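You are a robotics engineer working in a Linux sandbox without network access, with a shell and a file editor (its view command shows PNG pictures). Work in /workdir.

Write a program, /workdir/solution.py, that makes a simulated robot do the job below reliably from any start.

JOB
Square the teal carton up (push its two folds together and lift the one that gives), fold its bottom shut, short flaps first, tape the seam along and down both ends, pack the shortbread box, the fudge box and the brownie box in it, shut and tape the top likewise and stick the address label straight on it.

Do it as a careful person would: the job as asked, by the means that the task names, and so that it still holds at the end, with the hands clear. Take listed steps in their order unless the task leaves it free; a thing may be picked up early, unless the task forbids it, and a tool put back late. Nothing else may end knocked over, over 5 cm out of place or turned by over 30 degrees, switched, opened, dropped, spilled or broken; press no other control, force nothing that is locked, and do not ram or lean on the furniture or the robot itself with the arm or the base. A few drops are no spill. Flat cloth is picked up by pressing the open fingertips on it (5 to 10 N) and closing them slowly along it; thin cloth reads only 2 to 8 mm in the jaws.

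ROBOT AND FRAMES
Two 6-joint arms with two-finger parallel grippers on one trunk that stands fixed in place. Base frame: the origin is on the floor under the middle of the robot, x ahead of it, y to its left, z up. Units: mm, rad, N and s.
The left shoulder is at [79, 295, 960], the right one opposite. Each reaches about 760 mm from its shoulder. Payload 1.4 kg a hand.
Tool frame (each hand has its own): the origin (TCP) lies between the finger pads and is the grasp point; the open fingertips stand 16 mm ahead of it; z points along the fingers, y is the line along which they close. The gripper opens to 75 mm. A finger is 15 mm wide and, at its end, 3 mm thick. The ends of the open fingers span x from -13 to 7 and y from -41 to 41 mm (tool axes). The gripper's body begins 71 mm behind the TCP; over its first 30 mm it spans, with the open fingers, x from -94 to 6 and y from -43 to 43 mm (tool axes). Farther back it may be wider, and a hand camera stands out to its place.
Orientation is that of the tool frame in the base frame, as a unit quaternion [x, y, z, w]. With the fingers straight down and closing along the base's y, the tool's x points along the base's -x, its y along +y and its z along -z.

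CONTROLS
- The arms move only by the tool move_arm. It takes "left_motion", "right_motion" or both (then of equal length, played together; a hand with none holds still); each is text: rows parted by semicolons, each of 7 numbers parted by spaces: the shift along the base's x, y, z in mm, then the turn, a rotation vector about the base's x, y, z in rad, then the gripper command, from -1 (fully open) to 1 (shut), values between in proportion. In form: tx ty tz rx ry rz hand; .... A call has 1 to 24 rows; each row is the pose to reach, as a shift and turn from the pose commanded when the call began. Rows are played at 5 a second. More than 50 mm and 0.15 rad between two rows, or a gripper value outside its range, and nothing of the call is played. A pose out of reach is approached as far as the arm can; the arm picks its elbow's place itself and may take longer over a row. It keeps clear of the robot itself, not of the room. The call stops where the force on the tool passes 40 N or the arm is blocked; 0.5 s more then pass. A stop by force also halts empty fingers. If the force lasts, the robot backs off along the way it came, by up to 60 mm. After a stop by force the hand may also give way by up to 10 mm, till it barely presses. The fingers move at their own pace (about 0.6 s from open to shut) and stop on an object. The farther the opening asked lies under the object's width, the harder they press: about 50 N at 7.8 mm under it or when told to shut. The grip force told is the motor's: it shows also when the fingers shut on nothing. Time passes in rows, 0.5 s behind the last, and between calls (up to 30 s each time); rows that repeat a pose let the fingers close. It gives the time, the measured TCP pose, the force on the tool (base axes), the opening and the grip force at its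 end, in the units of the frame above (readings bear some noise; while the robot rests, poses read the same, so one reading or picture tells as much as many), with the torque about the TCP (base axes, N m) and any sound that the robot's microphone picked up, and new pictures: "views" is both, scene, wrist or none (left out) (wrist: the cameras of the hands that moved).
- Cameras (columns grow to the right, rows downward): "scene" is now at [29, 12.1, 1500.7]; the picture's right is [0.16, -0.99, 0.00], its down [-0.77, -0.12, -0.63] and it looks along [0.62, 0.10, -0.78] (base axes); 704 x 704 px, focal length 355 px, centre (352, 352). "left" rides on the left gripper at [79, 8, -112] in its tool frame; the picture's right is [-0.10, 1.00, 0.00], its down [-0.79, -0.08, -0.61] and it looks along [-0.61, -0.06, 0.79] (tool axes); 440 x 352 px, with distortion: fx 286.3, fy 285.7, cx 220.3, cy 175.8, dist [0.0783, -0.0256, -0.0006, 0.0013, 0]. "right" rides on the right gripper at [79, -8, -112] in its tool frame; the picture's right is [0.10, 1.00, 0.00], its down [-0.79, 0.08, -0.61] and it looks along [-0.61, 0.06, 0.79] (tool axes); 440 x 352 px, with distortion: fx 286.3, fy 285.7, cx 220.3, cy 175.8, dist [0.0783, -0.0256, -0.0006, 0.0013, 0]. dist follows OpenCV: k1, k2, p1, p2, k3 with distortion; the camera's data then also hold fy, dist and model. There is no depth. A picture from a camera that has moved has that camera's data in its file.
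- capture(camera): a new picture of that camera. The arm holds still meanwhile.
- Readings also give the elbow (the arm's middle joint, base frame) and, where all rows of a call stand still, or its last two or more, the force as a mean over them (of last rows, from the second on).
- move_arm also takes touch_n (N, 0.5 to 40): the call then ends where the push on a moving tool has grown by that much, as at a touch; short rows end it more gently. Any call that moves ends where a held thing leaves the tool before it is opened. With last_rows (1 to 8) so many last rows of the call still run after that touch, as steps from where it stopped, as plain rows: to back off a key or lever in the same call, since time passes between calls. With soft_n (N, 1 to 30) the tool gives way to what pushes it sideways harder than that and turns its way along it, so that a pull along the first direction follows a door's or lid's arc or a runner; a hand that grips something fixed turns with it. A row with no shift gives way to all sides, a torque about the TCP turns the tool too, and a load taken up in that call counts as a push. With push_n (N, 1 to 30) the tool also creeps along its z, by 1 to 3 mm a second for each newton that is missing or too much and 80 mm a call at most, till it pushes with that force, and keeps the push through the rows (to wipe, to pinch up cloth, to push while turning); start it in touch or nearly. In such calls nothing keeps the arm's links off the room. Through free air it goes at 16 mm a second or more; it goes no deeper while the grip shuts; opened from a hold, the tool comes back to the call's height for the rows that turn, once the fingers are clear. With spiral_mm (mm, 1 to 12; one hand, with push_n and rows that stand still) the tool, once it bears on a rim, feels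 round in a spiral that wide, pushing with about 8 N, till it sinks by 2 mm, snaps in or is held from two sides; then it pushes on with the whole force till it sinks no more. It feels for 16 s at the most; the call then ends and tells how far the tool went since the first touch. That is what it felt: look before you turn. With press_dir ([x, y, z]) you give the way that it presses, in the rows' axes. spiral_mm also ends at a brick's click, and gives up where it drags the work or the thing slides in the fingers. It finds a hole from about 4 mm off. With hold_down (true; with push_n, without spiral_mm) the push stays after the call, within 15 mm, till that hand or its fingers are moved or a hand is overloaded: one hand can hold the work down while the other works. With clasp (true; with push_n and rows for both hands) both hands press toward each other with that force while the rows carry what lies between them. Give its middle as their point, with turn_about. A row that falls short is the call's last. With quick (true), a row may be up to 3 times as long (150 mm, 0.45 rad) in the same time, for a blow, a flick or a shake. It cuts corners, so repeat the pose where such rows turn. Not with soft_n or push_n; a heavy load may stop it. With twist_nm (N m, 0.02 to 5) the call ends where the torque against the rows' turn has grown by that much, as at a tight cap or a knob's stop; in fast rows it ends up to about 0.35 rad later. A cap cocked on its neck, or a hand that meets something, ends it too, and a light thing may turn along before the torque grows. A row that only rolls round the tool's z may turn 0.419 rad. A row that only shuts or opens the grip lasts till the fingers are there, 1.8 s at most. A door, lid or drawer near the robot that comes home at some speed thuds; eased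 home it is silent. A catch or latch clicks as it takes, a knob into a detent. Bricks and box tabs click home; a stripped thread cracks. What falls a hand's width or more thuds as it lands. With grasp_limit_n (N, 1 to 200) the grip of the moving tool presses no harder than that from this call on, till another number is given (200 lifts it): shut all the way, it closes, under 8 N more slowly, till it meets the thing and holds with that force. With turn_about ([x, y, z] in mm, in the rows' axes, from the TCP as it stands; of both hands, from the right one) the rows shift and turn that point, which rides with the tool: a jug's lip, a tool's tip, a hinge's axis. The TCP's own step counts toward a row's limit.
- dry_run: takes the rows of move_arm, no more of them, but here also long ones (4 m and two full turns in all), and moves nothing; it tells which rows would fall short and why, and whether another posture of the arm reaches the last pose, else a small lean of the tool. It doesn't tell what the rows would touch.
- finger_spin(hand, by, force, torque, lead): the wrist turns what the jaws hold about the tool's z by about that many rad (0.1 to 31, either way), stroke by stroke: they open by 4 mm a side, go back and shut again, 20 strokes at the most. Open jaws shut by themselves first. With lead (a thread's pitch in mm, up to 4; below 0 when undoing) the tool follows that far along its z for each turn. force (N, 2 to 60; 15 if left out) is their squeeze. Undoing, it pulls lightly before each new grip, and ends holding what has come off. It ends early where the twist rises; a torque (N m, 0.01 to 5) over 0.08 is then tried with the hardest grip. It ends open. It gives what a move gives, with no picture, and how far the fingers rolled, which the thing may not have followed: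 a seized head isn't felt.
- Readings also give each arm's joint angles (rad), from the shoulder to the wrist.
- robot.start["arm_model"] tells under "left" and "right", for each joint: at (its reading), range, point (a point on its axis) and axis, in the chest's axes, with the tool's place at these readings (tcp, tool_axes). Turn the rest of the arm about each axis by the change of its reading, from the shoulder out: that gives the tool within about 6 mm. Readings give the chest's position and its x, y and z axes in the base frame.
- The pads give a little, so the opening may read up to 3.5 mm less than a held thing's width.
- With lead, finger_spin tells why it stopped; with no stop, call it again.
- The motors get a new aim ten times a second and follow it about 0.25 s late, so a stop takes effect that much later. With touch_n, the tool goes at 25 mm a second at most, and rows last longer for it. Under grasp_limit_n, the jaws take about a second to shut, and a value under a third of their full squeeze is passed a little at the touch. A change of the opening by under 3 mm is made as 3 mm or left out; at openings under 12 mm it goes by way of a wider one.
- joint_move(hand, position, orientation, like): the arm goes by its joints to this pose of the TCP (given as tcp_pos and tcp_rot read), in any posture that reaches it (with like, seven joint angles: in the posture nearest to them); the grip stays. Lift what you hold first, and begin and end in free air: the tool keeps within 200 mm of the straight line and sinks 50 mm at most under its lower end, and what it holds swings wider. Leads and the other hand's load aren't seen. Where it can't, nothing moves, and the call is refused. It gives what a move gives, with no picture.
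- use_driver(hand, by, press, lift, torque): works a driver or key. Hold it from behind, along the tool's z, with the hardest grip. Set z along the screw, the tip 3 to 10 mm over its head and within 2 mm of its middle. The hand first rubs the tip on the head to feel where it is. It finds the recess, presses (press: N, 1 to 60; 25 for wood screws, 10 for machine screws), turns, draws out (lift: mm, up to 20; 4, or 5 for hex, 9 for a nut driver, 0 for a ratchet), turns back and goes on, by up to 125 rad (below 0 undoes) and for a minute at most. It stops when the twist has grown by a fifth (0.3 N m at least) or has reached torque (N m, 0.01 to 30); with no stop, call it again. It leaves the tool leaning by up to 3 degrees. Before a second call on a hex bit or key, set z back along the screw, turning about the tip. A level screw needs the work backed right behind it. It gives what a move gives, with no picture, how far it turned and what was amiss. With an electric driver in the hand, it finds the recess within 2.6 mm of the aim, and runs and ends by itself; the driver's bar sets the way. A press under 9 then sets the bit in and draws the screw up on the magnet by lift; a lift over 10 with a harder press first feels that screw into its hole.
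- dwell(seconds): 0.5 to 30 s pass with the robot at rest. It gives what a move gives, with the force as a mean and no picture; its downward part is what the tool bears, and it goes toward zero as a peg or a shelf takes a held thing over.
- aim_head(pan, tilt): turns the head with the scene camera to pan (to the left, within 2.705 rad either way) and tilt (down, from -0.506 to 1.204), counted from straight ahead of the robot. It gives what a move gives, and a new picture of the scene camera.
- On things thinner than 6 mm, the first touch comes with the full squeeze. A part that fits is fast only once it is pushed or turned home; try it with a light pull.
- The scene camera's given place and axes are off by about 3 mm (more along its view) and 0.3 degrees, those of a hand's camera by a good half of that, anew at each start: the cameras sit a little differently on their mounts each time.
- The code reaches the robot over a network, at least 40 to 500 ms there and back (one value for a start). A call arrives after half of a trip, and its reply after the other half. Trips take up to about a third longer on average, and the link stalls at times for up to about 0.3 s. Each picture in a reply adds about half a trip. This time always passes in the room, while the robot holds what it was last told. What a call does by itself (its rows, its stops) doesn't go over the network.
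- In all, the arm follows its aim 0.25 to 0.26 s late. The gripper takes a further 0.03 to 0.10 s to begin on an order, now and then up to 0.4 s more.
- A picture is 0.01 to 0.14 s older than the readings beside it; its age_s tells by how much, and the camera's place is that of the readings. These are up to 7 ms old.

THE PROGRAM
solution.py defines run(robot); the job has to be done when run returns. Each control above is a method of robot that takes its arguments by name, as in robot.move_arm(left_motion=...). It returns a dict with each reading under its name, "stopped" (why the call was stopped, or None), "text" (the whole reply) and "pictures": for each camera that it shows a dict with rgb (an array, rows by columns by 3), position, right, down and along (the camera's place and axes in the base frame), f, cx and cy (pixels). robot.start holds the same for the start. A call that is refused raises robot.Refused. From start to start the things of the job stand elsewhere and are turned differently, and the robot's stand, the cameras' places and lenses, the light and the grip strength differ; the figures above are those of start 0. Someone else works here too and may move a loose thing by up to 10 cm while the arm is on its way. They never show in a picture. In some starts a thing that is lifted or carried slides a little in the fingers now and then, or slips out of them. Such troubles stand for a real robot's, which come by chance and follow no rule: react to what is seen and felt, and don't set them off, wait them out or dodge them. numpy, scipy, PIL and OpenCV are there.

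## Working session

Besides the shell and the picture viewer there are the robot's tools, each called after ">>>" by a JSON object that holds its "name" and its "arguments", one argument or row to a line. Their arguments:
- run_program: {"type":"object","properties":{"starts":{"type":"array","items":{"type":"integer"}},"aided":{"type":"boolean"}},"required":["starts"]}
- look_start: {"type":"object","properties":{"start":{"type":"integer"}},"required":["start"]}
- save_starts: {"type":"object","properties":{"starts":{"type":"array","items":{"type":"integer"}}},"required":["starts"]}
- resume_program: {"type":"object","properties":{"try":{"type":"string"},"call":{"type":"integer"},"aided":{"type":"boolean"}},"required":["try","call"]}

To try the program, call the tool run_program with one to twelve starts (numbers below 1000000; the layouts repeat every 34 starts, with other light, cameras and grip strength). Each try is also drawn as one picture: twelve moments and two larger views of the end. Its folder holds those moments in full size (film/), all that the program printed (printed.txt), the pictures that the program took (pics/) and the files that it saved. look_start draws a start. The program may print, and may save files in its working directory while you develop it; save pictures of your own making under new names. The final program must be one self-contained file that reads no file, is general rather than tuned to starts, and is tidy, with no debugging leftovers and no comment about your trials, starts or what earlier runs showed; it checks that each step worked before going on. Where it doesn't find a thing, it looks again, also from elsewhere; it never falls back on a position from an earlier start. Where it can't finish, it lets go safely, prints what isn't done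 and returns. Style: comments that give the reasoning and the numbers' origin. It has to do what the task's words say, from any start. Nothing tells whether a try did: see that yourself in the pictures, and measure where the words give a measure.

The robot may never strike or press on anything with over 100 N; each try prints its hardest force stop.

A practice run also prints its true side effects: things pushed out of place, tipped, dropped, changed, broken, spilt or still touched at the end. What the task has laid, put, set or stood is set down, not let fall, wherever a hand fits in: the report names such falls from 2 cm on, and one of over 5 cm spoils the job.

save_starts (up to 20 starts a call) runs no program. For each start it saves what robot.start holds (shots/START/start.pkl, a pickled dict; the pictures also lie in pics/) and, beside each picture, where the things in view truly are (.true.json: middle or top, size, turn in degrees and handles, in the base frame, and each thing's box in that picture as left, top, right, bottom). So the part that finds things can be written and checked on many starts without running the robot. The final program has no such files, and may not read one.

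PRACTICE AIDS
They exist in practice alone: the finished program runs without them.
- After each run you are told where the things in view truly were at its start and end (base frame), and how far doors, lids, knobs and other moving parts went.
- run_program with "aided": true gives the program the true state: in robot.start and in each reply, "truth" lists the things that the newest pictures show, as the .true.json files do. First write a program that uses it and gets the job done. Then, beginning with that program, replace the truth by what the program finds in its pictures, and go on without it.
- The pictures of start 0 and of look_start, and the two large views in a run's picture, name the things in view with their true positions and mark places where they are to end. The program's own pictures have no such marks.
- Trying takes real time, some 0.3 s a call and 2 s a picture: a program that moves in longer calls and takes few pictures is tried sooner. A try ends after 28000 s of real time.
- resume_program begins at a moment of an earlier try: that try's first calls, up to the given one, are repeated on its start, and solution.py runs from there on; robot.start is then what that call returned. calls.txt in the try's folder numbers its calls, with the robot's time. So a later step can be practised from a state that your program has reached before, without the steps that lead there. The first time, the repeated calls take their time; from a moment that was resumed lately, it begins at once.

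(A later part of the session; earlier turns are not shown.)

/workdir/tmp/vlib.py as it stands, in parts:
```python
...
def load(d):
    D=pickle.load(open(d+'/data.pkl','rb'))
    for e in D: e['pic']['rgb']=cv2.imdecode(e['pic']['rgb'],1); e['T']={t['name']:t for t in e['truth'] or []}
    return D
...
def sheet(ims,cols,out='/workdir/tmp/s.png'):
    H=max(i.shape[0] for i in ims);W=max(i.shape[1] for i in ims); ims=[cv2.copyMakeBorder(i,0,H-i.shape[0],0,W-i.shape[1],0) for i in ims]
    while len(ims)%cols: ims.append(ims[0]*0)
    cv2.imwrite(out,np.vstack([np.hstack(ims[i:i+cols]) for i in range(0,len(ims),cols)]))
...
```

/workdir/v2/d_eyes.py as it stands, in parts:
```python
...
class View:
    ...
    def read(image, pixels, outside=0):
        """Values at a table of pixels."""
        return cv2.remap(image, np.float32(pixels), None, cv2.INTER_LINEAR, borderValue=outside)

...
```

```bash
cd /workdir; cat v2/b_arms.py v2/c_things.py
```

```text
# ------------------------------------------------------------------ motion
# The joints are springs with dry friction. Both were measured from the readings:
# a row is commanded beyond its aim by the friction's lag and by the deflection
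# that makes the wanted force, so forces need no sensor.

STIFFNESS = vec(80, 80, 80, 10, 10, 10)  # N m / rad
LAG = vec(4.5, 13, 10, 11, 9, 8) / 1000  # rad


class Key:
    """A pose to pass, the jaws' opening there, and the force (N) and torque (N m) to exert.

    weight (N) is what the hand carries besides, at centre in the tool's axes.
    """

    weight, centre = 0.0, ZERO

    def __init__(self, p, R, width=0.0, force=ZERO, torque=ZERO, weight=0.0, centre=ZERO):
        self.p, self.R, self.width = vec(p), R, float(width)
        self.force, self.torque, self.weight, self.centre = vec(force), vec(torque), weight, centre

    def load(self):
        lift = self.weight * Z
        return np.concatenate([self.force + lift, self.torque + cross(self.R @ self.centre, lift) / 1000])

    def but(self, shift=ZERO, **changes):
        return Key(**{**vars(self), 'p': self.p + shift, **changes})

    def towards(self, other, part):
        mix = {k: v + (getattr(other, k) - v) * part for k, v in vars(self).items() if k != 'R'}
        return Key(R=from_vector(to_vector(other.R @ self.R.T) * part) @ self.R, **mix)


def solve(hand, keys):
    """Joint angles at the keys, those to command for the keys' forces, and the room left to the limits."""
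    q, room = inverse(hand, vec([k.p for k in keys]), vec([k.R for k in keys]))
    load = vec([k.load() for k in keys])
    if not load.any():
        return q, q, room
    aim = q + (jacobian(hand, q) @ load[..., None])[..., 0] / STIFFNESS
    # The elbow must not be commanded through the stretched posture, at 0.24 rad.
    limit = np.minimum(np.minimum(aim - RANGE[:, 0], RANGE[:, 1] - aim).min(-1), aim[:, 2] - 0.35)
    return q, aim, np.minimum(room, limit)


class Arms:
    """Both arms, moved in true poses: the readings are corrected by the joints' zero errors."""

    def __init__(self, robot):
        self.robot = robot
        self.reading = dict(robot.start)
        self.zero = {h: np.zeros(6) for h in HANDS}
        self.bias = {h: np.zeros(6) for h in HANDS}
        self.commanded, self.goal, self.drift = {}, {}, {}
        for hand in HANDS:
            self.restart(hand, self.opening(hand))

    def restart(self, hand, width):
        """Take the measured pose as the commanded one, as the robot does after a stop."""
        R = Rotation.from_quat(self.reading[hand + '_tcp_rot']).as_matrix()
        self.commanded[hand] = vec(self.reading[hand + '_tcp_pos']), R
        self.goal[hand] = Key(*self.pose(hand), width)
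        self.drift[hand] = np.zeros(6)

    def note(self, reply):
        self.reading.update(reply)
        return reply

    def read_joints(self, hand):
        j, s = self.reading[hand + '_joint angles'], SIDE[hand]
        return vec(-s * j[0], j[1], j[3], j[4], s * (j[5] - np.pi / 2), -s * j[6])

    def joints(self, hand):
        return self.read_joints(hand) + self.zero[hand]

    def pose(self, hand):
        return forward(hand, self.joints(hand))

    def opening(self, hand):
        return self.reading[hand + '_grip_width']

    def push(self, hand):
        """The force at the fingertips, from how far the joints are sprung; the wrist's tell it best."""
        q, aim, _ = solve(hand, [self.goal[hand]])
        torque = STIFFNESS * (aim[0] - self.joints(hand))
        doubt = STIFFNESS * LAG
        return np.linalg.lstsq(jacobian(hand, q[0])[:, :3] / doubt[:, None], torque / doubt, rcond=None)[0]

    def wait(self, seconds):
        self.note(self.robot.dwell(seconds=seconds))

    def rows(self, hand, keys):
        """TCP poses to command for the keys, and which way each joint's friction then acts."""
        q, aim, room = solve(hand, [self.goal[hand]] + keys)
        if room[1:].min() < min(room[0], 0) - 0.02:
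            raise Trouble('a pose is out of the %s arm\'s reach' % hand)
        drift = [self.drift[hand]]
        for change in np.diff(q, axis=0):
            drift.append(np.clip(drift[-1] + change / 0.003, -1, 1))
        aim = aim[1:] - self.zero[hand] + self.bias[hand] + vec(drift[1:]) * LAG
        p, R = forward(hand, np.clip(aim, RANGE[:, 0] + 0.01, RANGE[:, 1] - 0.01))
        return p - AHEAD * R[..., 2], R, drift[1:]

    def move(self, step=35.0, options=None, **paths):
        """Take one or both hands through their keys, in step with each other, at most step mm a row."""
        paths = {h: [p] if isinstance(p, Key) else list(p) for h, p in paths.items()}
        count = max(map(len, paths.values()))
        paths = {h: [self.goal[h]] + p + p[-1:] * (count - len(p)) for h, p in paths.items()}
        pieces = np.ones(count)
        for keys in paths.values():
            for i, (a, b) in enumerate(zip(keys, keys[1:])):
                pieces[i] = max(pieces[i], norm(b.p - a.p) / step, norm(to_vector(b.R @ a.R.T)) * 300 / step,
                                norm(b.force - a.force) / 2.5, abs(b.width - a.width) / 20)
        paths = {h: [a.towards(b, (j + 1) / n) for a, b, n in zip(keys, keys[1:], np.ceil(pieces - 1e-6))
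                     for j in range(int(n))] for h, keys in paths.items()}
        rows = {h: list(zip(*self.rows(h, keys), keys)) for h, keys in paths.items()}
        self.keep_within_limits(rows)
        for first in range(0, len(next(iter(rows.values()))), 24):
            self.play({h: r[first:first + 24] for h, r in rows.items()}, options or {})

    def keep_within_limits(self, rows):
        """Halve the rows that would pass move_arm's 50 mm or 0.15 rad."""
        i = 0
        while i < len(next(iter(rows.values()))):
            before = {h: r[i - 1][:2] if i else self.commanded[h] for h, r in rows.items()}
            steps = {h: (r[i][0] - before[h][0], to_vector(r[i][1] @ before[h][1].T)) for h, r in rows.items()}
            if all(norm(shift) < 49 and norm(turn) < 0.148 for shift, turn in steps.values()):
                i += 1
                continue
            for h, (shift, turn) in steps.items():
                rows[h].insert(i, (before[h][0] + shift / 2, from_vector(turn / 2) @ before[h][1]) + rows[h][i][2:])

    def play(self, rows, options):
        motion = {}
        for hand, part in rows.items():
            p0, R0 = self.commanded[hand]
            lines = [(*(p - p0), *to_vector(R @ R0.T), np.clip(1 - k.width / 37.5, -1, 1)) for p, R, _, k in part]
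            motion[hand + '_motion'] = ';'.join(' '.join('%.4f' % v for v in line) for line in lines)
        reply = self.note(self.robot.move_arm(**motion, **options))
        why = reply['stopped'] or ' '.join(line for line in reply['text'].splitlines() if 'out of reach' in line)
        for hand, part in rows.items():
            p, R, self.drift[hand], self.goal[hand] = part[-1]
            self.commanded[hand] = p, R
            if why:
                self.restart(hand, part[-1][3].width)
        if why:
            raise Trouble(why)

    def jaws(self, hand, width, **options):
        """Open or shut one hand where it is, and give the fingers time to arrive."""
        self.move(options=options, **{hand: [self.goal[hand].but(width=width)] * 3})

    def settle(self, *hands):
        """In free air, take out what the joints still miss of their goal."""
        for hand in hands:
            miss = solve(hand, [self.goal[hand]])[0][0] - self.joints(hand)
            self.bias[hand] = np.clip(self.bias[hand] + 0.7 * miss, -0.03, 0.03)


# ---------------------------------------------------------------- planning

# The robot's column, plate and shoulders, as large as dry_run shows it to take them, less 8 mm.
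BODY = [Block((0, 0, 1200), np.eye(3), (110, 110, 700)), Block((0, 0, 849), np.eye(3), (340, 960, 30))] + [
    Block(shoulder(hand), np.eye(3), (120, 110, 200)) for hand in HANDS]


def clearance(balls, blocks, spare=0.0):
    """Least gap between the arm and the blocks, sparing the first mm of the fingers."""
    keep = BEHIND >= spare
    return min([(b.distance(balls[..., keep, :]) - RADII[keep]).min() for b in blocks], default=99.0)


def rate(paths, blocks, work=None, spare=20.0, table=True):
    """Margins (mm) of hands' paths: to joint limits (100 mm a rad), things, the work and each other.

    work(i) gives the blocks that are being handled, as they stand at key i.
    """
    margins, aimed = [], []
    for hand, keys in paths.items():
        q, aim, room = solve(hand, keys)
        width = vec([k.width for k in keys])
        balls = arm_balls(hand, q, width)
        margins += [100 * room.min(), clearance(balls, blocks + BODY)]
        if table:
            margins.append((balls[..., 2] - RADII - TABLE)[:, BEHIND >= spare].min() + 10)
        if work:
            margins.append(min(clearance(b, work(i), spare) for i, b in enumerate(balls)) + 10)
        # The robot keeps its arms apart by their commanded poses, not by the true ones.
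        aimed.append((balls, balls if aim is q else arm_balls(hand, aim, width)))
        # It takes an arm for blocked that stays some 120 mm behind its command.
        margins.append(125 - norm(aimed[-1][1] - balls)[:, 0].max())
    if len(aimed) == 2:
        margins.append(min(arm_gap(a, b) for a, b in zip(*aimed)) - 15)
    return vec(margins)


def merit(margins):
    """A soft minimum, so that every narrow margin counts and none beyond some 40 mm does."""
    return -8 * np.logaddexp.reduce(-np.append(margins, 45) / 8)


def best(margins_of, first, low, high, rounds=250):
    """The numbers within bounds that give the widest margins, by a random climb from a first guess."""
    rng = np.random.default_rng(0)
    low, high = vec(low), vec(high)
    x = np.clip(vec(first), low, high)
    top = merit(margins_of(x))
    for i in range(rounds):
        if top > 33:
            break
        width = (high - low) * 0.35 * 0.15 ** (i / rounds) * (rng.random(len(x)) < max(0.4, 1.5 / len(x)))
        trial = np.clip(x + width * rng.standard_normal(len(x)), low, high)
        value = merit(margins_of(trial)) if width.any() else top
        if value > top:
            x, top = trial, value
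    return x, margins_of(x)


def best_of(margins_of, choices, rounds=80, tried=3):
    """The best of several ways, each given as (way, first guess, low, high); the most promising are refined."""
    choices = sorted(choices, key=lambda choice: -merit(margins_of(choice[0], vec(choice[1]))))
    found = []
    for way, *bounds in choices[:tried]:
        found.append((way, *best(lambda v: margins_of(way, v), *bounds, rounds)))
        if merit(found[-1][2]) > 25:
            break
    return max(found, key=lambda plan: merit(plan[2]))


def route(hand, start, goal, blocks, held=None, other=None):
    """Joint angles along a clear way from one key to another, or None.

    held are balls (tool axes: x, y, z, radius) of what the hand carries, other the balls of the other arm.
    """
    (q0, q1), _, _ = solve(hand, [start, goal])
    radii = RADII if held is None else np.r_[RADII, held[:, 3]]

    def gaps(q):
        balls = arm_balls(hand, q, np.full(len(q), max(start.width, goal.width)))
        if held is not None:
            p, R = forward(hand, q)
            balls = np.concatenate([balls, p[:, None] + held[:, :3] @ R.transpose(0, 2, 1)], 1)
        d = [balls[..., 2] - TABLE] + [b.distance(balls) for b in blocks + BODY]
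        if other is not None:
            d.append((cdist(balls.reshape(-1, 3), other) - RADII).min(1).reshape(len(q), -1) - 15)
        return (np.min(d, 0) - radii).min(1), balls

    def through(vias):
        stops = [q0] + vias + [q1]
        counts = [2 + int(abs((b - a) * (550, 550, 400, 300, 250, 200)).max() / 25) for a, b in zip(stops, stops[1:])]
        q = np.vstack([q0] + [np.linspace(a, b, n)[1:] for a, b, n in zip(stops, stops[1:], counts)])
        gap, balls = gaps(q)
        gone = np.r_[0, np.cumsum(norm(np.diff(balls, axis=0)).max(1))]
        # Near its two ends the way may be as narrow as they are.
        needed = np.minimum(30, np.minimum(gap[0] + 0.15 * gone, gap[-1] + 0.15 * (gone[-1] - gone)) - 3)
        return (gap - needed).min(), q, gone

    def near(key, shift):
        q, room = inverse(hand, key.p + shift, key.R)
        return [q] if room > 0.03 else []

    rng = np.random.default_rng(1)
    tries = [[]] + [near(start, h * Z) + near(goal, h * Z) for h in (60, 130)]
    tries += [near(start, -h * start.R[:, 2]) + near(goal, -h * goal.R[:, 2]) for h in (50, 100)]
    found = None
    for i in range(160):
        if i < len(tries):
            vias = tries[i]
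        else:
            ends = [near(k, rng.normal(0, 35, 3) + rng.uniform(0, 90) * Z - rng.uniform(0, 70) * k.R[:, 2]) for k in (start, goal)]
            middle = (q0 + q1) / 2 + rng.normal(0, 0.25, 6) - rng.uniform(0, 0.6) * vec(0, 1, 0, 0, 0, 0)
            middle = np.clip(middle, RANGE[:, 0] + 0.1, RANGE[:, 1] - 0.1)
            middle[2] = max(middle[2], 0.6)
            vias = ends[0] + [middle] * (rng.random() < 0.6) + ends[1]
        way = through(vias)
        if found is None or way[0] > found[0]:
            found = way
        if found[0] >= 0:
            break
    return found[1:] if found[0] > -12 else None


def travel(arms, blocks, held=None, step=42.0, **goals):
    """Take hands through free air to their goals: together where they keep apart, else one by one."""
    held = held or {}

    def balls(hand, key):
        return arm_balls(hand, solve(hand, [key])[0], vec([key.width]))[0]

    def keys(hand, way, count=None):
        q, gone = way
        count = count or 1 + int(gone[-1] / step)
        parts = np.arange(1, count + 1) / count
        p, R = forward(hand, np.column_stack([np.interp(parts * gone[-1], gone, j) for j in q.T]))
        return [arms.goal[hand].towards(goals[hand], f).but(p=a, R=b) for f, a, b in zip(parts, p, R)]

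    if len(goals) == 2:
        ways = {h: route(h, arms.goal[h], goals[h], blocks, held.get(h)) for h in HANDS}
        if all(ways.values()) and not held:
            count = 1 + int(max(w[1][-1] for w in ways.values()) / step)
            paths = {h: keys(h, ways[h], count) for h in HANDS}
            gap = [arm_gap(*([balls(h, paths[h][i])] for h in HANDS)) for i in range(count)]
            if min(gap) > min(40, gap[0] - 3, gap[-1] - 3):
                return arms.move(step=49, **paths)
    for order in (list(goals), list(goals)[::-1])[:len(goals)]:
        now, ways = dict(arms.goal), {}
        for hand in order:
            other = HANDS[hand == 'left']
            ways[hand] = route(hand, now[hand], goals[hand], blocks, held.get(hand), balls(other, now[other]))
            now[hand] = goals[hand]
        if all(ways.values()) and (len(goals) == 1 or arm_gap([balls(order[0], goals[order[0]])], [balls(order[1], arms.goal[order[1]])]) > 15):
            for hand in order:
                arms.move(step=49, **{hand: keys(hand, ways[hand])})
            return None
    raise Trouble('no clear way for the arm')


# ------------------------------------------------------------------ things

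LONG, SHORT, CARD, FLAP = 210.0, 150.0, 3.5, 76.0  # the carton's inside, its card and its flaps
RIM = {'long': 50.5, 'short': 47.0}  # the flaps' creases, from the middle of the walls
WALLS = ('front', 'left', 'back', 'right')
BOTTOM, TOP = -1, 1


class Carton:
    """The carton as twelve panels.

    Its own axes are x along the front wall, y toward its top and z toward the back wall; the origin
    is the middle of the front wall's inner face. shear is the angle between front and left wall (near
    zero when flat), flaps[end, wall] how far a flap is folded in. It rests on the table after so many
    quarter turns about x: lying, bottom up, lying on its back wall, upright.
    """

    def __init__(self, x, y, yaw, turns=0, shear=rad(2), flaps=None):
        self.x, self.y, self.yaw, self.turns, self.shear = x, y, yaw, turns, shear
        self.flaps = dict(flaps or {(end, wall): 0.0 for end in (BOTTOM, TOP) for wall in WALLS})

    def but(self, **changes):
        return Carton(**{**vars(self), **changes})

    @property
    def R(self):
        return spin(2, self.yaw) @ spin(0, -self.turns * np.pi / 2)

    @property
    def origin(self):
        height = (CARD, RIM['long'] + FLAP, CARD + SHORT * np.sin(self.shear), RIM['long'] + CARD / 2)[self.turns]
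        return vec(self.x, self.y, TABLE + height)

    @property
    def rise(self):
        """From the front wall to the back wall, in the carton's own axes."""
        return SHORT * vec(np.cos(self.shear), 0, np.sin(self.shear))

    @property
    def middle(self):
        return self.at(*self.rise / 2)

    def at(self, *local):
        return self.origin + self.R @ vec(local)

    def moved_to(self, middle):
        x, y = vec(self.x, self.y) + middle[:2] - self.middle[:2]
        return self.but(x=x, y=y)

    def own_panels(self):
        up = self.rise / SHORT
        side = cross(up, Y)
        walls = {'front': (ZERO, -Z), 'back': (self.rise, Z),
                 'left': (self.rise / 2 - LONG / 2 * X, side), 'right': (self.rise / 2 + LONG / 2 * X, -side)}
        panels = {}
        for wall, (inner, out) in walls.items():
            width, rim = (LONG, RIM['long']) if wall in ('front', 'back') else (SHORT, RIM['short'])
            middle = inner + out * CARD / 2
            panels[wall] = Block(middle, axes(out, y=Y), (width + CARD, 2 * rim, CARD))
            for end in (BOTTOM, TOP):
                c, s = np.cos(self.flaps[end, wall]), np.sin(self.flaps[end, wall])
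                along = end * c * Y - s * out
                R = axes(c * out + end * s * Y, y=along)
                panels[end, wall] = Block(middle + end * rim * Y + along * FLAP / 2, R, (width - 6, FLAP, CARD))
        return panels

    def panels(self):
        origin, R = self.origin, self.R
        return {name: b.placed(origin, R) for name, b in self.own_panels().items()}

    def blocks(self):
        return list(self.panels().values())

    def body(self):
        """The walls and what they enclose, as one block."""
        return Block(self.middle, self.R, (LONG + 2 * CARD, 2 * RIM['long'] + CARD, SHORT + 2 * CARD))
```

```bash
cd /workdir; cat v2/d_eyes.py; cat v2/c1.py
```

```text
# ------------------------------------------------------------------ vision
# A thing is a list of parts: (block, colour of its two z faces, colour of its other faces).
# It is found by laying that model over the picture and drawing its outline onto the colour edges.

# Hue and its spread (degrees) and the saturation that counts in full, measured after white balance.
COLOURS = {'teal': (180, 28, 0.3), 'yellow': (47, 18, 0.3), 'pink': (335, 30, 0.14), 'blue': (217, 24, 0.25),
           'red': (2, 20, 0.3), 'tan': (29, 20, 0.25)}


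def project(lens, eye, R, points):
    fx, fy, cx, cy, (k1, k2, p1, p2, k3) = lens
    local = (points - eye) @ R
    u, v = np.moveaxis(local[..., :2] / np.maximum(local[..., 2:], 1), -1, 0)
    r2 = np.minimum(u * u + v * v, 1.5)
    gain = 1 + r2 * (k1 + r2 * (k2 + r2 * k3))
    return np.stack([fx * (u * gain + 2 * p1 * u * v + p2 * (r2 + 2 * u * u)) + cx,
                     fy * (v * gain + 2 * p2 * u * v + p1 * (r2 + 2 * v * v)) + cy], -1)


def first_hit(eye, rays, parts):
    """The colour that each ray meets first ('' for none), how many ray lengths away, and on which part."""
    R = vec([b.R for b, *_ in parts])
    start = vec([(eye - b.middle) @ b.R for b, *_ in parts])[:, None]
    half = vec([b.size / 2 for b, *_ in parts])[:, None]
    along = rays @ R + 1e-12
    enter, leave = (-np.sign(along) * half - start) / along, (np.sign(along) * half - start) / along
    depth = np.where((enter.max(2) < leave.min(2)) & (enter.max(2) > 0), enter.max(2), np.inf)
    nearest, each = depth.argmin(0), np.arange(len(rays))
    colours = np.array([part[1:] for part in parts], 'U8')[nearest, 1 * (enter[nearest, each].argmax(1) != 2)]
    return np.where(np.isfinite(depth.min(0)), colours, ''), depth.min(0), nearest


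class View:
    """A picture with its camera's corrected place; hidden marks the pixels that the arms cover."""

    def __init__(self, picture, eye, R):
        self.eye, self.R = eye, R
        # The given centre counts from the picture's corner, the array from its first pixel's middle.
        self.lens = (picture['f'], picture.get('fy', picture['f']), picture['cx'] - 0.5, picture['cy'] - 0.5, picture.get('dist', [0] * 5))
        rgb = cv2.GaussianBlur(np.float32(picture['rgb']), (0, 0), 0.6)
        # The table, the fingers and the walls are grey: they give the white balance.
        sample = rgb[::4, ::4].reshape(-1, 3)
        grey = sample[(np.ptp(sample, axis=1) < 0.25 * sample.max(1)) & (sample.min(1) > 60) & (sample.max(1) < 245)]
        self.rgb = rgb / np.float32(np.median(grey / grey.mean(1, keepdims=True), 0)) if len(grey) > 100 else rgb
        self.hidden = np.zeros(rgb.shape[:2], np.uint8)
        self.maps = {}

    def pixels(self, points):
        return project(self.lens, self.eye, self.R, points)

    def hide_balls(self, centres, radii):
        depth = (centres - self.eye) @ self.R[:, 2]
        for centre, radius, d in zip(centres, radii, depth):
            if d > radius + 20:
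                size = self.lens[0] * (radius + 8) * norm(centre - self.eye) / d ** 2
                cv2.circle(self.hidden, tuple(np.int32(self.pixels(centre)).tolist()), int(size), 1, -1)

    def hide_hull(self, points):
        hull = cv2.convexHull(np.int32(self.pixels(points)))
        cv2.fillConvexPoly(self.hidden, hull, 1)
        cv2.polylines(self.hidden, [hull], True, 1, 9)

    def map(self, colour):
        """For each pixel, how much it looks like the colour (0 to 1) and how much light of that colour it has."""
        if colour not in self.maps:
            r, g, b = cv2.split(self.rgb)
            across, up, bright = r - (g + b) / 2, 0.866 * (g - b), (r + g + b) / 3
            strength = np.hypot(across, up) / (bright + 15)
            if colour == 'white':
                like = np.clip(1.5 - strength / 0.16, 0, 1) * np.clip(bright / 255, 0, 1) ** 2
                light = np.minimum(np.minimum(r, g), b)
            else:
                hue, spread, full = COLOURS[colour]
                off = wrap(np.degrees(np.arctan2(up, across)) - hue, 360) / spread
                like = np.clip(1.5 - 1.5 * off ** 2, 0, 1) * np.clip(1.4 * strength / full - 0.4, 0, 1)
                light = across * np.cos(rad(hue)) + up * np.sin(rad(hue))
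            self.maps[colour] = np.float32(like), np.float32(np.maximum(light, 0))
        return self.maps[colour]

    @staticmethod
    def read(image, pixels, outside=0):
        """Values at a table of pixels."""
        return cv2.remap(image, np.float32(pixels), None, cv2.INTER_LINEAR, borderValue=outside)

    def seen(self, pixels):
        return self.read(self.hidden, pixels, 1) == 0

    def outline(self, parts, spacing):
        """Points on the parts' edges, about so many pixels apart, that border on one of the colours.

        Gives for each its part, its place in that part, the way out of the colour (3D, one pixel long) and the colour.
        """
        owner, local, along = [], [], []
        for i, (block, *_) in enumerate(parts):
            scale = self.lens[0] / norm(block.middle - self.eye)
            for k in range(3):
                count = int(round(block.size[k] * scale / spacing))
                shares = (np.arange(count) + 0.5) / max(count, 1) - 0.5
                points = [np.roll([s, a, b], k) for s in shares for a in (-0.5, 0.5) for b in (-0.5, 0.5)]
                owner, local, along = owner + [i] * len(points), local + points, along + [block.R[:, k]] * len(points)
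        owner, local = np.array(owner, int), vec(local).reshape(-1, 3)
        rays = places(parts, owner, local) - self.eye
        out = unit(np.cross(vec(along).reshape(-1, 3), rays)) * norm(rays)[:, None] / self.lens[0]
        (plus, d1, _), (minus, d2, _) = [first_hit(self.eye, rays + s * 0.05 * out, parts) for s in (1, -1)]
        on_top = abs(np.minimum(d1, d2) - 1) < 0.002
        found = []
        for sign, inner, outer in ((1, minus, plus), (-1, plus, minus)):
            # Narrow gaps don't show, and narrow strips of a part mostly lie in the shade.
            within, _, part = first_hit(self.eye, rays - sign * 5 * unit(out), parts)
            beyond = first_hit(self.eye, rays + sign * 2.5 * out, parts)[0]
            keep = on_top & (inner != '') & (inner != outer) & (within == inner) & (part == owner) & (beyond != inner)
            found.append((owner[keep], local[keep], sign * out[keep], inner[keep]))
        return [np.concatenate(column) for column in zip(*found)]

    def edges(self, parts, reach, spacing=6):
        """Where the outline's points are in the picture, looking so many pixels to both sides.

        Gives part, place, normal, the pixel found, and whether one was.
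        """
        owner, local, out, colour = self.outline(parts, spacing)
        points = places(parts, owner, local)
        here = self.pixels(points)
        normal = unit(self.pixels(points + out) - here)
        steps = np.arange(-reach - 3, reach + 3.1, 0.5)
        lines = here[:, None] + steps[:, None] * normal[:, None]
        keep = self.seen(lines)[:, len(steps) // 2 - 6:len(steps) // 2 + 7].all(1) if len(lines) else np.zeros(0, bool)
        owner, local, normal, here, lines, colour = [v[keep] for v in (owner, local, normal, here, lines, colour)]
        if not len(lines):
            return owner, local, normal, here, np.zeros(0, bool)
        like, light = np.zeros((2,) + lines.shape[:2])
        for name in set(colour):
            like[colour == name], light[colour == name] = [self.read(m, lines[colour == name]) for m in self.map(name)]

        def mean(values, side):
            return sum(values[:, 6 + side * k:len(steps) - 6 + side * k] for k in (1, 2, 3, 4)) / 4
        drop = mean(like, -1) * (mean(light, -1) - mean(light, 1)) / (mean(light, -1) + 15)
        drop = drop * self.seen(lines + 3 * normal[:, None])[:, 6:-6]
        best = np.argmax(drop * (1 - 0.3 * abs(steps[6:-6]) / reach), 1)
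        # To a fraction of a pixel, the edge is the centre of the light's fall nearby.
        around = best[:, None] + np.arange(1, 11)
        fall = np.minimum(np.diff(np.take_along_axis(light, around, 1), axis=1), 0) ** 2 + 1e-6
        shift = (fall * (steps[around[:, 1:]] - 0.25)).sum(1) / fall.sum(1)
        return owner, local, normal, here + shift[:, None] * normal, drop[np.arange(len(best)), best] > 0.15

    def likeness(self, parts, moves):
        """How well the picture shows the parts' outline, for each of the moves (functions of points)."""
        owner, local, out, colour = self.outline(parts, 8)
        points, total, count = places(parts, owner, local), 0, 0
        for name in set(colour):
            like = cv2.GaussianBlur(self.map(name)[0], (0, 0), 1.2)
            inner, outer = [self.pixels(moves((points + s * out)[colour == name])) for s in (-1.5, 3.5)]
            seen = self.seen(inner) & self.seen(outer)
            total = total + (seen * (self.read(like, inner) - self.read(like, outer))).sum(1)
            count = count + seen.sum(1)
        return total / np.maximum(count, 0.6 * len(points) + 1)


def places(parts, owner, local):
    middle, R, size = [vec([getattr(b, key) for b, *_ in parts])[owner] for key in ('middle', 'R', 'size')]
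    return middle + (R @ (local * size)[..., None])[..., 0]


def refine(views, stage, first, doubt, reaches, grain=0.5):
    """The numbers that lay the model best over the pictures, and for each the share of its outline that is there.

    stage(x) gives the parts, and may place the views' cameras; doubt tells how well the first guess is known.
    """
    first, doubt = vec(first), vec(doubt)
    x = first.copy()
    for reach in reaches:
        parts = stage(x)
        edges = [view.edges(parts, reach) for view in views]

        def misses(x):
            parts = stage(x)
            return np.concatenate([((view.pixels(places(parts, owner, local)) - pixel) * normal).sum(1)
                                   for view, (owner, local, normal, pixel, _) in zip(views, edges)])
        miss, found = misses(x), np.concatenate([e[4] for e in edges])
        slope = np.column_stack([(misses(x + 0.001 * d) - miss) * 1000 for d in np.diag(doubt)])
        step = np.zeros(len(x))
        for scale in np.geomspace(reach, max(grain, reach / 4), 6):
            weight = found / (1 + ((miss + slope @ step) / scale) ** 2) / (3 * grain) ** 2  # neighbours err alike
            step = -np.linalg.solve(slope.T * weight @ slope + np.eye(len(x)), slope.T * weight @ miss + (x - first) / doubt)
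        x = x + step * doubt
    good = np.split(found & (abs(misses(x)) < 2.4 * grain), np.cumsum([len(e[4]) for e in edges])[:-1])
    return x, vec([g.sum() / max(len(g), 12) for g in good])


def search(view, model, around, span, turn):
    """The likeliest x, y and yaw for model(x, y, yaw), within span (mm) and turn (rad) of a guess."""
    pace = 2.5 * norm(vec(*around[:2], TABLE) - view.eye) / view.lens[0]
    size = max(norm(b.corners()[:, :2] - around[:2]).max() for b, *_ in model(*around))
    line = np.linspace(-span, span, 2 * int(span / pace) + 1)
    shifts = vec([[x, y, 0] for x in line for y in line])
    found = []
    for yaw in around[2] + np.linspace(-turn, turn, 2 * int(turn * size / pace) + 1):
        like = view.likeness(model(*around[:2], yaw), lambda points: points + shifts[:, None])
        found.append((np.max(like), *(around[:2] + shifts[np.argmax(like), :2]), yaw))
    return vec(max(found)[1:])


def spots(view, colour, height, size, count=3):
    """Where on the table, at that height, most of a colour lies within a square of the size."""
    x, y = np.meshgrid(np.arange(190, 800, 4.0), np.arange(-700, 560, 4.0), indexing='ij')
    pixels = view.pixels(np.stack([x, y, np.full_like(x, TABLE + height)], -1))
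    amount = cv2.blur(view.read(view.map(colour)[0], pixels) * view.seen(pixels), (size // 4,) * 2, borderType=cv2.BORDER_CONSTANT)
    amount = cv2.GaussianBlur(amount, (0, 0), size / 24)
    found = []
    while len(found) < count and amount.max() > 0.03:
        i = np.unravel_index(amount.argmax(), x.shape)
        found.append((x[i], y[i]))
        amount[np.hypot(x - x[i], y - y[i]) < size] = 0
    return found


def fit(view, model, around, span, turn):
    """x, y and yaw of a thing that lies near a guess, and the share of its outline that the picture shows."""
    x, shares = refine([view], lambda v: model(*v), search(view, model, vec(around), span, turn), (10, 10, 0.2), (4, 3, 2))
    return x, shares[0]


def mount(hand):
    """A hand camera's place and axes in the tool's axes, from the fingertips, as the robot's data give them."""
    place = vec(79, 7.9 * SIDE[hand], -128.3)
    along = vec(0, 0, -25.6) - place
    return place, axes(along, x=cross(along, Z))


FINGER = vec([[x, y, -back] for back, x0 in ((0, -8), (22, -25), (70, -92)) for x in (x0, 7) for y in (0, 3 + 0.29 * back)])
LIMB_BALLS = vec([[0, 0, z, 62] for z in (0, 70, 140, 210)])  # the upper arm


class Eyes:
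    """The three cameras. The scene camera's head is aimed once, so that its error stays the same."""

    def __init__(self, arms):
        self.arms = arms
        self.error = {camera: np.zeros(6) for camera in ('scene',) + HANDS}  # of each one's place and axes

    def place(self, view):
        (eye, R), error = view.given, self.error[view.camera]
        if view.camera != 'scene':
            tip, tool = forward(view.camera, view.joints + self.arms.zero[view.camera])
            place, turn = mount(view.camera)
            eye, R = tip + tool @ place, tool @ turn
        view.eye, view.R = eye + R @ error[:3], R @ from_vector(error[3:])

    def look(self, camera='scene'):
        arms = self.arms
        picture = arms.note(arms.robot.capture(camera=camera))['pictures'][camera]
        view = View(picture, vec(picture['position']), axes(vec(picture['along']), x=vec(picture['right'])))
        view.camera, view.given = camera, (view.eye, view.R)
        view.joints = None if camera == 'scene' else arms.read_joints(camera)
        self.place(view)
        for hand in HANDS:
            q, width = arms.joints(hand), arms.opening(hand)
            (top, upper), _, _, (tip, R) = links(hand, q)
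            for side in (-1, 1):
                if camera in (hand, 'scene') or (tip - view.eye) @ view.R[:, 2] > 110:
                    view.hide_hull(tip + ((FINGER + width / 2 * Y) * (1, side, 1)) @ R.T)
            if hand == camera:
                view.hidden[266:] = 1  # the gripper's body
            else:
                view.hide_balls(arm_balls(hand, q[None], vec([width]))[0], RADII)
                view.hide_balls(top + LIMB_BALLS[:, :3] @ upper.T, LIMB_BALLS[:, 3])
        return view

    def calibrate(self, views, flat):
        """The joints' zero errors and the scene camera's, from pictures of the flat carton."""
        def stage(x):
            self.error['scene'], self.error['left'], self.error['right'], self.arms.zero['left'], self.arms.zero['right'] = x[3:].reshape(5, 6)
            for view in views:
                self.place(view)
            return carton_parts(flat.but(x=x[0], y=x[1], yaw=x[2]))
        camera, joints = np.r_[2, 2, 3, rad([0.25] * 3)], rad([1, 1, 1, 2.5, 2.5, 3.5])
        doubt = np.r_[20, 20, 0.05, camera, 0.6 * camera, 0.6 * camera, joints, joints]
        first = np.r_[flat.x, flat.y, flat.yaw, np.zeros(30)]
        x, shares = refine(views, stage, first, doubt, (40, 30, 20, 12, 8, 6, 5), 1.5)
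        stage(x)
        return flat.but(x=x[0], y=x[1], yaw=x[2]), shares


def carton_parts(c):
    return [(block, 'teal', '') for block in c.blocks()]


def find_flat(view):
    def model(x, y, yaw):
        return carton_parts(Carton(0, 0, yaw).moved_to(vec(x, y)))
    found = [fit(view, model, (*spot, -np.pi / 2), 24, rad(50)) for spot in spots(view, 'teal', 8, 240, 1)]
    return [Carton(0, 0, v[2]).moved_to(v) for v, share in found if share > 0.6]
DOWNWARD=axes(-Z,y=Y)
def rest_key(h,w=75):
    return Key(*forward(h,vec(1.15*SIDE[h],-0.1,1.7,1.1,0,0)),w)
def look_key(hand,at,turn,dip,distance,roll):
    d=heading(azimuth(at-shoulder(hand))+turn,dip)
    R=axes(d,x=-Z)@spin(2,roll)@spin(1,rad(37.7))
    return Key(at-distance*d-R@vec(79,8*SIDE[hand],-128),R,75)
def views(hand,at,things,n,near=290,far=390):
    rng=np.random.default_rng(0)
    keys=[look_key(hand,at,*v) for v in rng.uniform([-1.2,0.65,near,-1.9],[1.2,1.4,far,1.9],(300,4))]
    q,_,room=solve(hand,keys); ok=[i for i in np.flatnonzero(room>0.2) if rate({hand:[keys[i]]},things,spare=0).min()>20]
    got=[ok[int(np.argmin(norm(q[ok]-q[ok].mean(0))))]]
    while len(got)<n: got.append(ok[int(np.argmax(cdist(q[ok],q[got]).min(1)))])
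    return [keys[i] for i in got],len(ok)
def plan_look(hand,at,things):
    key=lambda v: look_key(hand,at,*v)
    v,m=best(lambda v: np.r_[rate({hand:[key(v)]},things,spare=0)-10,v[1]*35,90-v[2]/4],[0,0.95,230,0],[-1,0.6,200,-1.5],[1,1.4,330,1.5],60)
    return key(v),m.min()
def main(arms,ctx):
    robot=arms.robot; D=[]
    def shot(cam,tag,r=None):
        r=arms.note(r or robot.capture(camera=cam)); p=dict(r['pictures'][cam]); p['rgb']=cv2.imencode('.png',np.asarray(p['rgb']))[1]
        D.append(dict(tag=tag,cam=cam,pic=p,q={h:arms.read_joints(h) for h in HANDS},w={h:arms.opening(h) for h in HANDS},truth=r.get('truth'),f={k:v for k,v in r.items() if k.startswith(('left_','right_'))}))
        pickle.dump(D,open('data.pkl','wb')); return truth(r)
    travel(arms,[Block((600,0,790),np.eye(3),(700,1600,100))],**{h:rest_key(h) for h in HANDS})
    T=shot('scene','first',robot.aim_head(pan=-0.1,tilt=1.0)); eyes=Eyes(arms); c=find_flat(eyes.look())[0]; B=true_things(T); things=list(B.values())+c.blocks(); at=c.at(75,0,5)
    for h in HANDS:
        for k in views(h,at,things,9)[0]: travel(arms,things,**{h:k}); shot(h,'cal')
        for n in list(BOXES)+['red tape gun','address label']:
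            if n not in T: continue
            p=vec(T[n]['centre'])
            if (p[1]>-30)!=(h=='left'): continue
            k,m=plan_look(h,p,things); print(n[:3],'%d'%m,end=' ')
            try: travel(arms,things,**{h:k}); shot(h,n)
            except Trouble as e: print(e)
        travel(arms,things,**{h:rest_key(h)})
    shot('scene','last')
```

```bash
cd /workdir; cat v2/x_dev.py; cat tmp/vlib.py; cat tmp/lib2.py; cat tmp/mk2.sh
```

```text
import pickle
np.set_printoptions(precision=2,suppress=True,linewidth=170)
I=lambda v: ','.join('%d'%round(x) for x in np.ravel(v))
OFFS={24:{'left':[1.1,0.3,0.5,0,-1.7,-3.8],'right':[-0.2,-0.6,-0.2,1.6,-0.1,-1.6]}}
MARK=None
class Count:
    def __init__(s,r,n=0): s.r=r; s.n=n; s.start=r.start; s.Refused=r.Refused
    def __getattr__(s,k):
        def f(**kw): s.n+=1; return getattr(s.r,k)(**kw)
        return f
CLS={'Key':Key,'Block':Block,'Carton':Carton}
def pack(o):
    if isinstance(o,dict): return {k:pack(v) for k,v in o.items()}
    if isinstance(o,list): return [pack(v) for v in o]
    if type(o).__name__ in CLS: return ('@',type(o).__name__,vars(o))
    return o
def unpack(o):
    if isinstance(o,dict): return {k:unpack(v) for k,v in o.items()}
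    if isinstance(o,list): return [unpack(v) for v in o]
    if isinstance(o,tuple) and len(o)==3 and isinstance(o[0],str) and o[0]=='@': x=object.__new__(CLS[o[1]]); x.__dict__.update(o[2]); return x
    return o
def mark(arms,name,**ctx):
    st={k:v for k,v in vars(arms).items() if k not in('robot','reading')}
    pickle.dump((arms.robot.n,pack(st),{k:v for k,v in arms.reading.items() if k.startswith(('left_','right_'))},pack(ctx)),open('mark_%s.pkl'%name,'wb')); print('MARK',name,arms.robot.n)
def begin(robot,off=24):
    if MARK is None:
        arms=Arms(Count(robot))
        if off:
            arms.zero={h:rad(OFFS[off][h]) for h in HANDS}
            for h in HANDS: arms.restart(h,75)
        return arms,{}
    n,st,last,ctx=pickle.loads(MARK); r=Count(robot,n); r.start={**last,**robot.start}
    arms=Arms(r); arms.__dict__.update(unpack(st)); return arms,unpack(ctx)
def truth(r): return {t['name']:t for t in r.get('truth',[])}
def show(arms,tag,hs=HANDS):
    o=str(tag)
    for h in hs:
        p,R=arms.pose(h); o+=' %s e%s f%s'%(h[0].upper(),I(p-arms.goal[h].p),','.join('%.1f'%v for v in arms.push(h)))
    print(o,end=' ')
def report(arms,tag='',cam='scene',err=True):
    if err: show(arms,tag)
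    r=arms.note(arms.robot.capture(camera=cam)); T=truth(r); out=[]
    for n,t in T.items():
        if n.startswith('teal carton '):
            if 'now' in t and abs(t['now'])>1.5 and n not in('teal carton back wall','teal carton right wall'): out.append('%s=%d'%(''.join(w[0] for w in n.split()[2:]),t['now']))
        elif n=='teal carton' or ('tape' in n and 'gun' not in n): out.append('|%s %s y%d t%s'%(n[12:],I(t['centre']),t['yaw'],t.get('tilt')))
    print('#',' '.join(sorted(out)))
    return T
OPP={'front':'back','back':'front','left':'right','right':'left'}
def true_carton(T,c0):
    out=[]
    for swap in (0,1):
        c=c0.but(); P={}; name=lambda w: OPP[w] if swap else w
        for n,t in T.items():
            w=n.split()
            if not n.startswith('teal carton') or 'centre' not in t: continue
            if n.endswith('flap'): k=(TOP if w[3]=='top' else BOTTOM),name(w[2]); c.flaps[k]=rad(t['now']); P[k]=t['centre']
            elif n.endswith('wall'): c.shear=rad(180-t['now'] if w[2]=='back' else t['now']); P[name(w[2])]=t['centre']
            elif n=='teal carton': P[name('front')]=t['centre']
        def res(v):
            B=c.but(x=v[0],y=v[1],yaw=v[2]).panels()
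            return np.r_[np.ravel([B[k].middle[:2]-p[:2] for k,p in P.items()]),0.01*(v[0]-c0.x),0.01*(v[1]-c0.y),3*(v[2]-c0.yaw)]
        r=least_squares(res,[c.x,c.y,c.yaw]); out.append((r.cost+50*abs(r.x[2]-c0.yaw),c.but(x=r.x[0],y=r.x[1],yaw=r.x[2])))
    return min(out,key=lambda o:o[0])[1]
def tell(c): print('carton',I(c.middle),'yaw %.0f shear %.0f'%(np.degrees(c.yaw),np.degrees(c.shear)),I(np.degrees(list(c.flaps.values()))))
def true_things(T):
    B={}
    for n,t in T.items():
        if 'size' in t and 'centre' in t and not n.startswith('teal') and n!='address label':
            R=spin(2,rad(t['yaw'])); c=vec(t['centre'])
            if n=='red tape gun': B['roll']=Block(c+R@vec(28,12,0),R,(110,110,58)); B['handle']=Block(c+R@vec(-94,-17,0),R,(120,22,32)); B['nose']=Block(c+R@vec(110,-30,0),R,(90,60,58))
            else: B[n]=Block(c,R,t['size'])
    return B
def bye(arms):
    arms.robot.aim_head(pan=0,tilt=-0.5)
def run(robot):
    arms,ctx=begin(robot,0)
    try: main(arms,ctx)
    except Trouble as e:
        import traceback; print('TROUBLE',e,[f.lineno for f in traceback.extract_tb(e.__traceback__)])
    bye(arms)
exec(open('/workdir/tmp/lib2.py').read()); exec(open('/workdir/v2/x_dev.py').read())
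def load(d):
    D=pickle.load(open(d+'/data.pkl','rb'))
    for e in D: e['pic']['rgb']=cv2.imdecode(e['pic']['rgb'],1); e['T']={t['name']:t for t in e['truth'] or []}
    return D
def given(p): return vec(p['position']),axes(vec(p['along']),x=vec(p['right']))
def draw(v,parts,reach=3,sc=2,box=None):
    im=cv2.resize(np.uint8(np.clip(v.rgb*np.where(v.hidden[...,None],0.5,1),0,255))[...,::-1].copy(),None,fx=sc,fy=sc,interpolation=cv2.INTER_CUBIC)
    o,l,n,px,f=v.edges(parts,reach); h=v.pixels(places(parts,o,l)); P=lambda p: tuple(np.int32((p+0.5)*sc*16-8).tolist())
    for a,b,g in zip(h,px,f):
        if g: cv2.line(im,P(a),P(b),(0,255,255),1,16,4)
        cv2.circle(im,P(a),16,(255,0,255) if g else (0,0,255),-1,16,4)
    return im if box is None else im[int(box[1]*sc):int(box[3]*sc),int(box[0]*sc):int(box[2]*sc)]
def sheet(ims,cols,out='/workdir/tmp/s.png'):
    H=max(i.shape[0] for i in ims);W=max(i.shape[1] for i in ims); ims=[cv2.copyMakeBorder(i,0,H-i.shape[0],0,W-i.shape[1],0) for i in ims]
    while len(ims)%cols: ims.append(ims[0]*0)
    cv2.imwrite(out,np.vstack([np.hstack(ims[i:i+cols]) for i in range(0,len(ims),cols)]))
class Replay:
    "arms stand-in for a saved picture"
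    def __init__(s): s.zero={h:np.zeros(6) for h in HANDS}; s.robot=s
    def capture(s,camera): return {'pictures':{camera:s.e['pic']}}
    def note(s,r): return r
    def read_joints(s,h): return s.e['q'][h]
    def joints(s,h): return s.e['q'][h]+s.zero[h]
    def opening(s,h): return s.e['w'][h]
def see(eyes,e): eyes.arms.e=e; return eyes.look(e['cam'])
def calib(d,verbose=True):
    D=load(d); eyes=Eyes(Replay()); E=[e for e in D if e['tag'] in('first','cal')]; V=[see(eyes,e) for e in E]; c0=true_flat(D); t=time.time()
    c,sh=eyes.calibrate(V,find_flat(V[0])[0])
    if verbose: print(d[-7:],'%.1fs'%(time.time()-t),vec(c.x-c0.x,c.y-c0.y,np.degrees(c.yaw-c0.yaw)),I(sh*100),*[e[:3].round(1) for e in eyes.error.values()],'\n   ',*[np.degrees(eyes.arms.zero[h]) for h in HANDS])
    return D,eyes,V,c

def true_flat(D):
    P={}
    for e in D:
        for n,t in e['T'].items():
            w=n.split()
            if not n.startswith('teal carton') or 'centre' not in t: continue
            if n.endswith('flap'): P[(TOP if w[3]=='top' else BOTTOM),w[2]]=t['centre']
            elif n.endswith('wall'): P[w[2]]=t['centre']
            elif n=='teal carton': P['front']=t['centre']
    def res(v):
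        B=Carton(*v).panels(); return np.ravel([B[k].middle[:2]-p[:2] for k,p in P.items()])
    r=least_squares(res,[400,-100,-1.5]); assert r.fun.std()<1,r.fun
    return Carton(*r.x)
def drawres(v,parts,reach=3,sc=1.2,mag=6):
    im=cv2.resize(np.uint8(np.clip(v.rgb,0,255))[:280,:,::-1].copy(),None,fx=sc,fy=sc,interpolation=cv2.INTER_CUBIC)
    o,l,n,px,f=v.edges(parts,reach); h=v.pixels(places(parts,o,l)); P=lambda p: tuple(np.int32((p+0.5)*sc*16-8).tolist())
    for a,b,g in zip(h,px,f):
        if g: cv2.line(im,P(a),P(a+(b-a)*mag),(0,0,255),1,16,4)
        else: cv2.circle(im,P(a),16,(255,0,0),-1,16,4)
    return im
import pickle,numpy as np,glob,time
np.set_printoptions(precision=2,suppress=True,linewidth=170)
exec(''.join(open(f).read() for f in sorted(glob.glob('/workdir/v2/[a-h]_*.py'))))
LAY=pickle.load(open('/workdir/tmp/layouts.pkl','rb'))
I=lambda v: ','.join('%d'%round(x) for x in np.ravel(v))
def layout(n):
    T=LAY[n]; t=T.get('teal carton')
    if t: c=np.array(t['centre'][:2]); yaw=t['yaw']
    else:
        k=[k for k in T if k.startswith('teal carton') and 'axis' in T[k] and 'flap' in k and ('front' in k or 'back' in k or 'left' in k)]
        t=T[k[0]]; ax=np.array(t['axis'][:2]); ax=ax if ax[1]<0 else -ax; yaw=np.degrees(np.arctan2(ax[1],ax[0])); a=ax/np.linalg.norm(ax); U=np.array([-a[1],a[0]])
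        c=np.array(t['centre'][:2])-a*{'front':0,'back':150,'left':-30}[k[0].split()[2]]-U*(1 if 'top' in k[0] else -1)*(85 if 'left' in k[0] else 89)
    C=Carton(*c,rad(yaw)); B={}
    for k in('shortbread box','fudge box','brownie box'): t=T[k]; B[k]=Block(t['centre'],spin(2,rad(t['yaw'])),t['size'])
    t=T['address label']; R=spin(2,rad(t['yaw'])); B['feeder']=Block(vec(*t['centre'][:2],777)+R@vec(0,38,0),R,(120,118,75))
    g=T.get('red tape gun',{'centre':list(C.at(373,29,0)[:2])+[769],'yaw':yaw+95}); R=spin(2,rad(g['yaw'])); c=vec(g['centre'])
    B['roll']=Block(c+R@vec(28,12,0),R,(110,110,58)); B['handle']=Block(c+R@vec(-94,-17,0),R,(120,22,32)); B['nose']=Block(c+R@vec(110,-30,0),R,(90,60,58))
    B['leaflet']=Block((max(C.x+314,B['brownie box'].middle[0]+110),C.y-25,873),np.eye(3),(60,400,266))
    return C,B
#!/bin/bash
# mk2.sh [-m markfile] parts...
cd /workdir; M=""; if [ "$1" = "-m" ]; then M=$2; shift 2; fi
cat v2/[a-h]_*.py v2/x_dev.py $(for f in "$@"; do echo v2/$f.py; done) > solution.py
if [ -n "$M" ]; then python3 -c "print('MARK=%r'%open('$M','rb').read())" >> solution.py; fi
```

```bash
cd /workdir; cat > tmp/v1.py <<'E'
exec(open('/workdir/tmp/vlib.py').read())
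ims=[]
for d in ['075_start24','075_start39','075_start48','075_start65']:
    D=load('runs/'+d); ims.append(D[0]['pic']['rgb'][60:560,:,::-1].copy())
    print(d,[(e['tag'][:5],e['cam'][0]) for e in D if e['tag']!='cal'])
sheet(ims,2)
T=D[0]['T']
for n,t in T.items():
    if not n.startswith('teal'): print(n,t)
E
python3 tmp/v1.py; ls runs | tail -20
```

```text
075_start24 [('first', 's'), ('short', 'l'), ('fudge', 'l'), ('addre', 'l'), ('brown', 'r'), ('last', 's')]
075_start39 [('first', 's'), ('short', 'l'), ('fudge', 'l'), ('addre', 'l'), ('brown', 'r'), ('last', 's')]
075_start48 [('first', 's'), ('short', 'l'), ('fudge', 'l'), ('addre', 'l'), ('brown', 'r'), ('red t', 'r'), ('last', 's')]
075_start65 [('first', 's'), ('short', 'l'), ('fudge', 'l'), ('addre', 'l'), ('brown', 'r'), ('last', 's')]
shortbread box {'name': 'shortbread box', 'centre': [373.0, 58.0, 759.0], 'size': [120.0, 50.0, 38.0], 'yaw': 49.0, 'tilt': 0, 'foot_top_z': [740.0, 778.0]}
fudge box {'name': 'fudge box', 'centre': [514.0, 53.0, 756.0], 'size': [90.0, 48.0, 32.0], 'yaw': -96.0, 'tilt': 0, 'foot_top_z': [740.0, 772.0]}
brownie box {'name': 'brownie box', 'centre': [650.0, -241.0, 758.0], 'size': [75.0, 52.0, 36.0], 'yaw': 85.0, 'tilt': 0, 'foot_top_z': [740.0, 776.0]}
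address label {'name': 'address label', 'centre': [614.0, 56.0, 815.0], 'size': [56.0, 90.0, 0.0], 'yaw': -70.0, 'tilt': 0, 'foot_top_z': [814.0, 816.0]}
gingerbread fence {'name': 'gingerbread fence', 'centre': [425.0, 758.0, 767.0], 'size': [60.0, 6.0, 43.0], 'yaw': 0.0, 'tilt': 0, 'foot_top_z': [746.0, 789.0]}
swirl lollipop {'name': 'swirl lollipop', 'centre': [448.0, 318.0, 779.0], 'size': [28.0, 10.0, 66.0], 'yaw': -90.0, 'tilt': 0, 'foot_top_z': [746.0, 812.0]}
064_start24
065_start24
066_start24
067_start24
068_start24
069_start24
070_start24
071_start24
072_start24
073_start24
074_start14
074_start24
074_start39
074_start45
074_start65
074_start9
075_start24
075_start39
075_start48
075_start65
```

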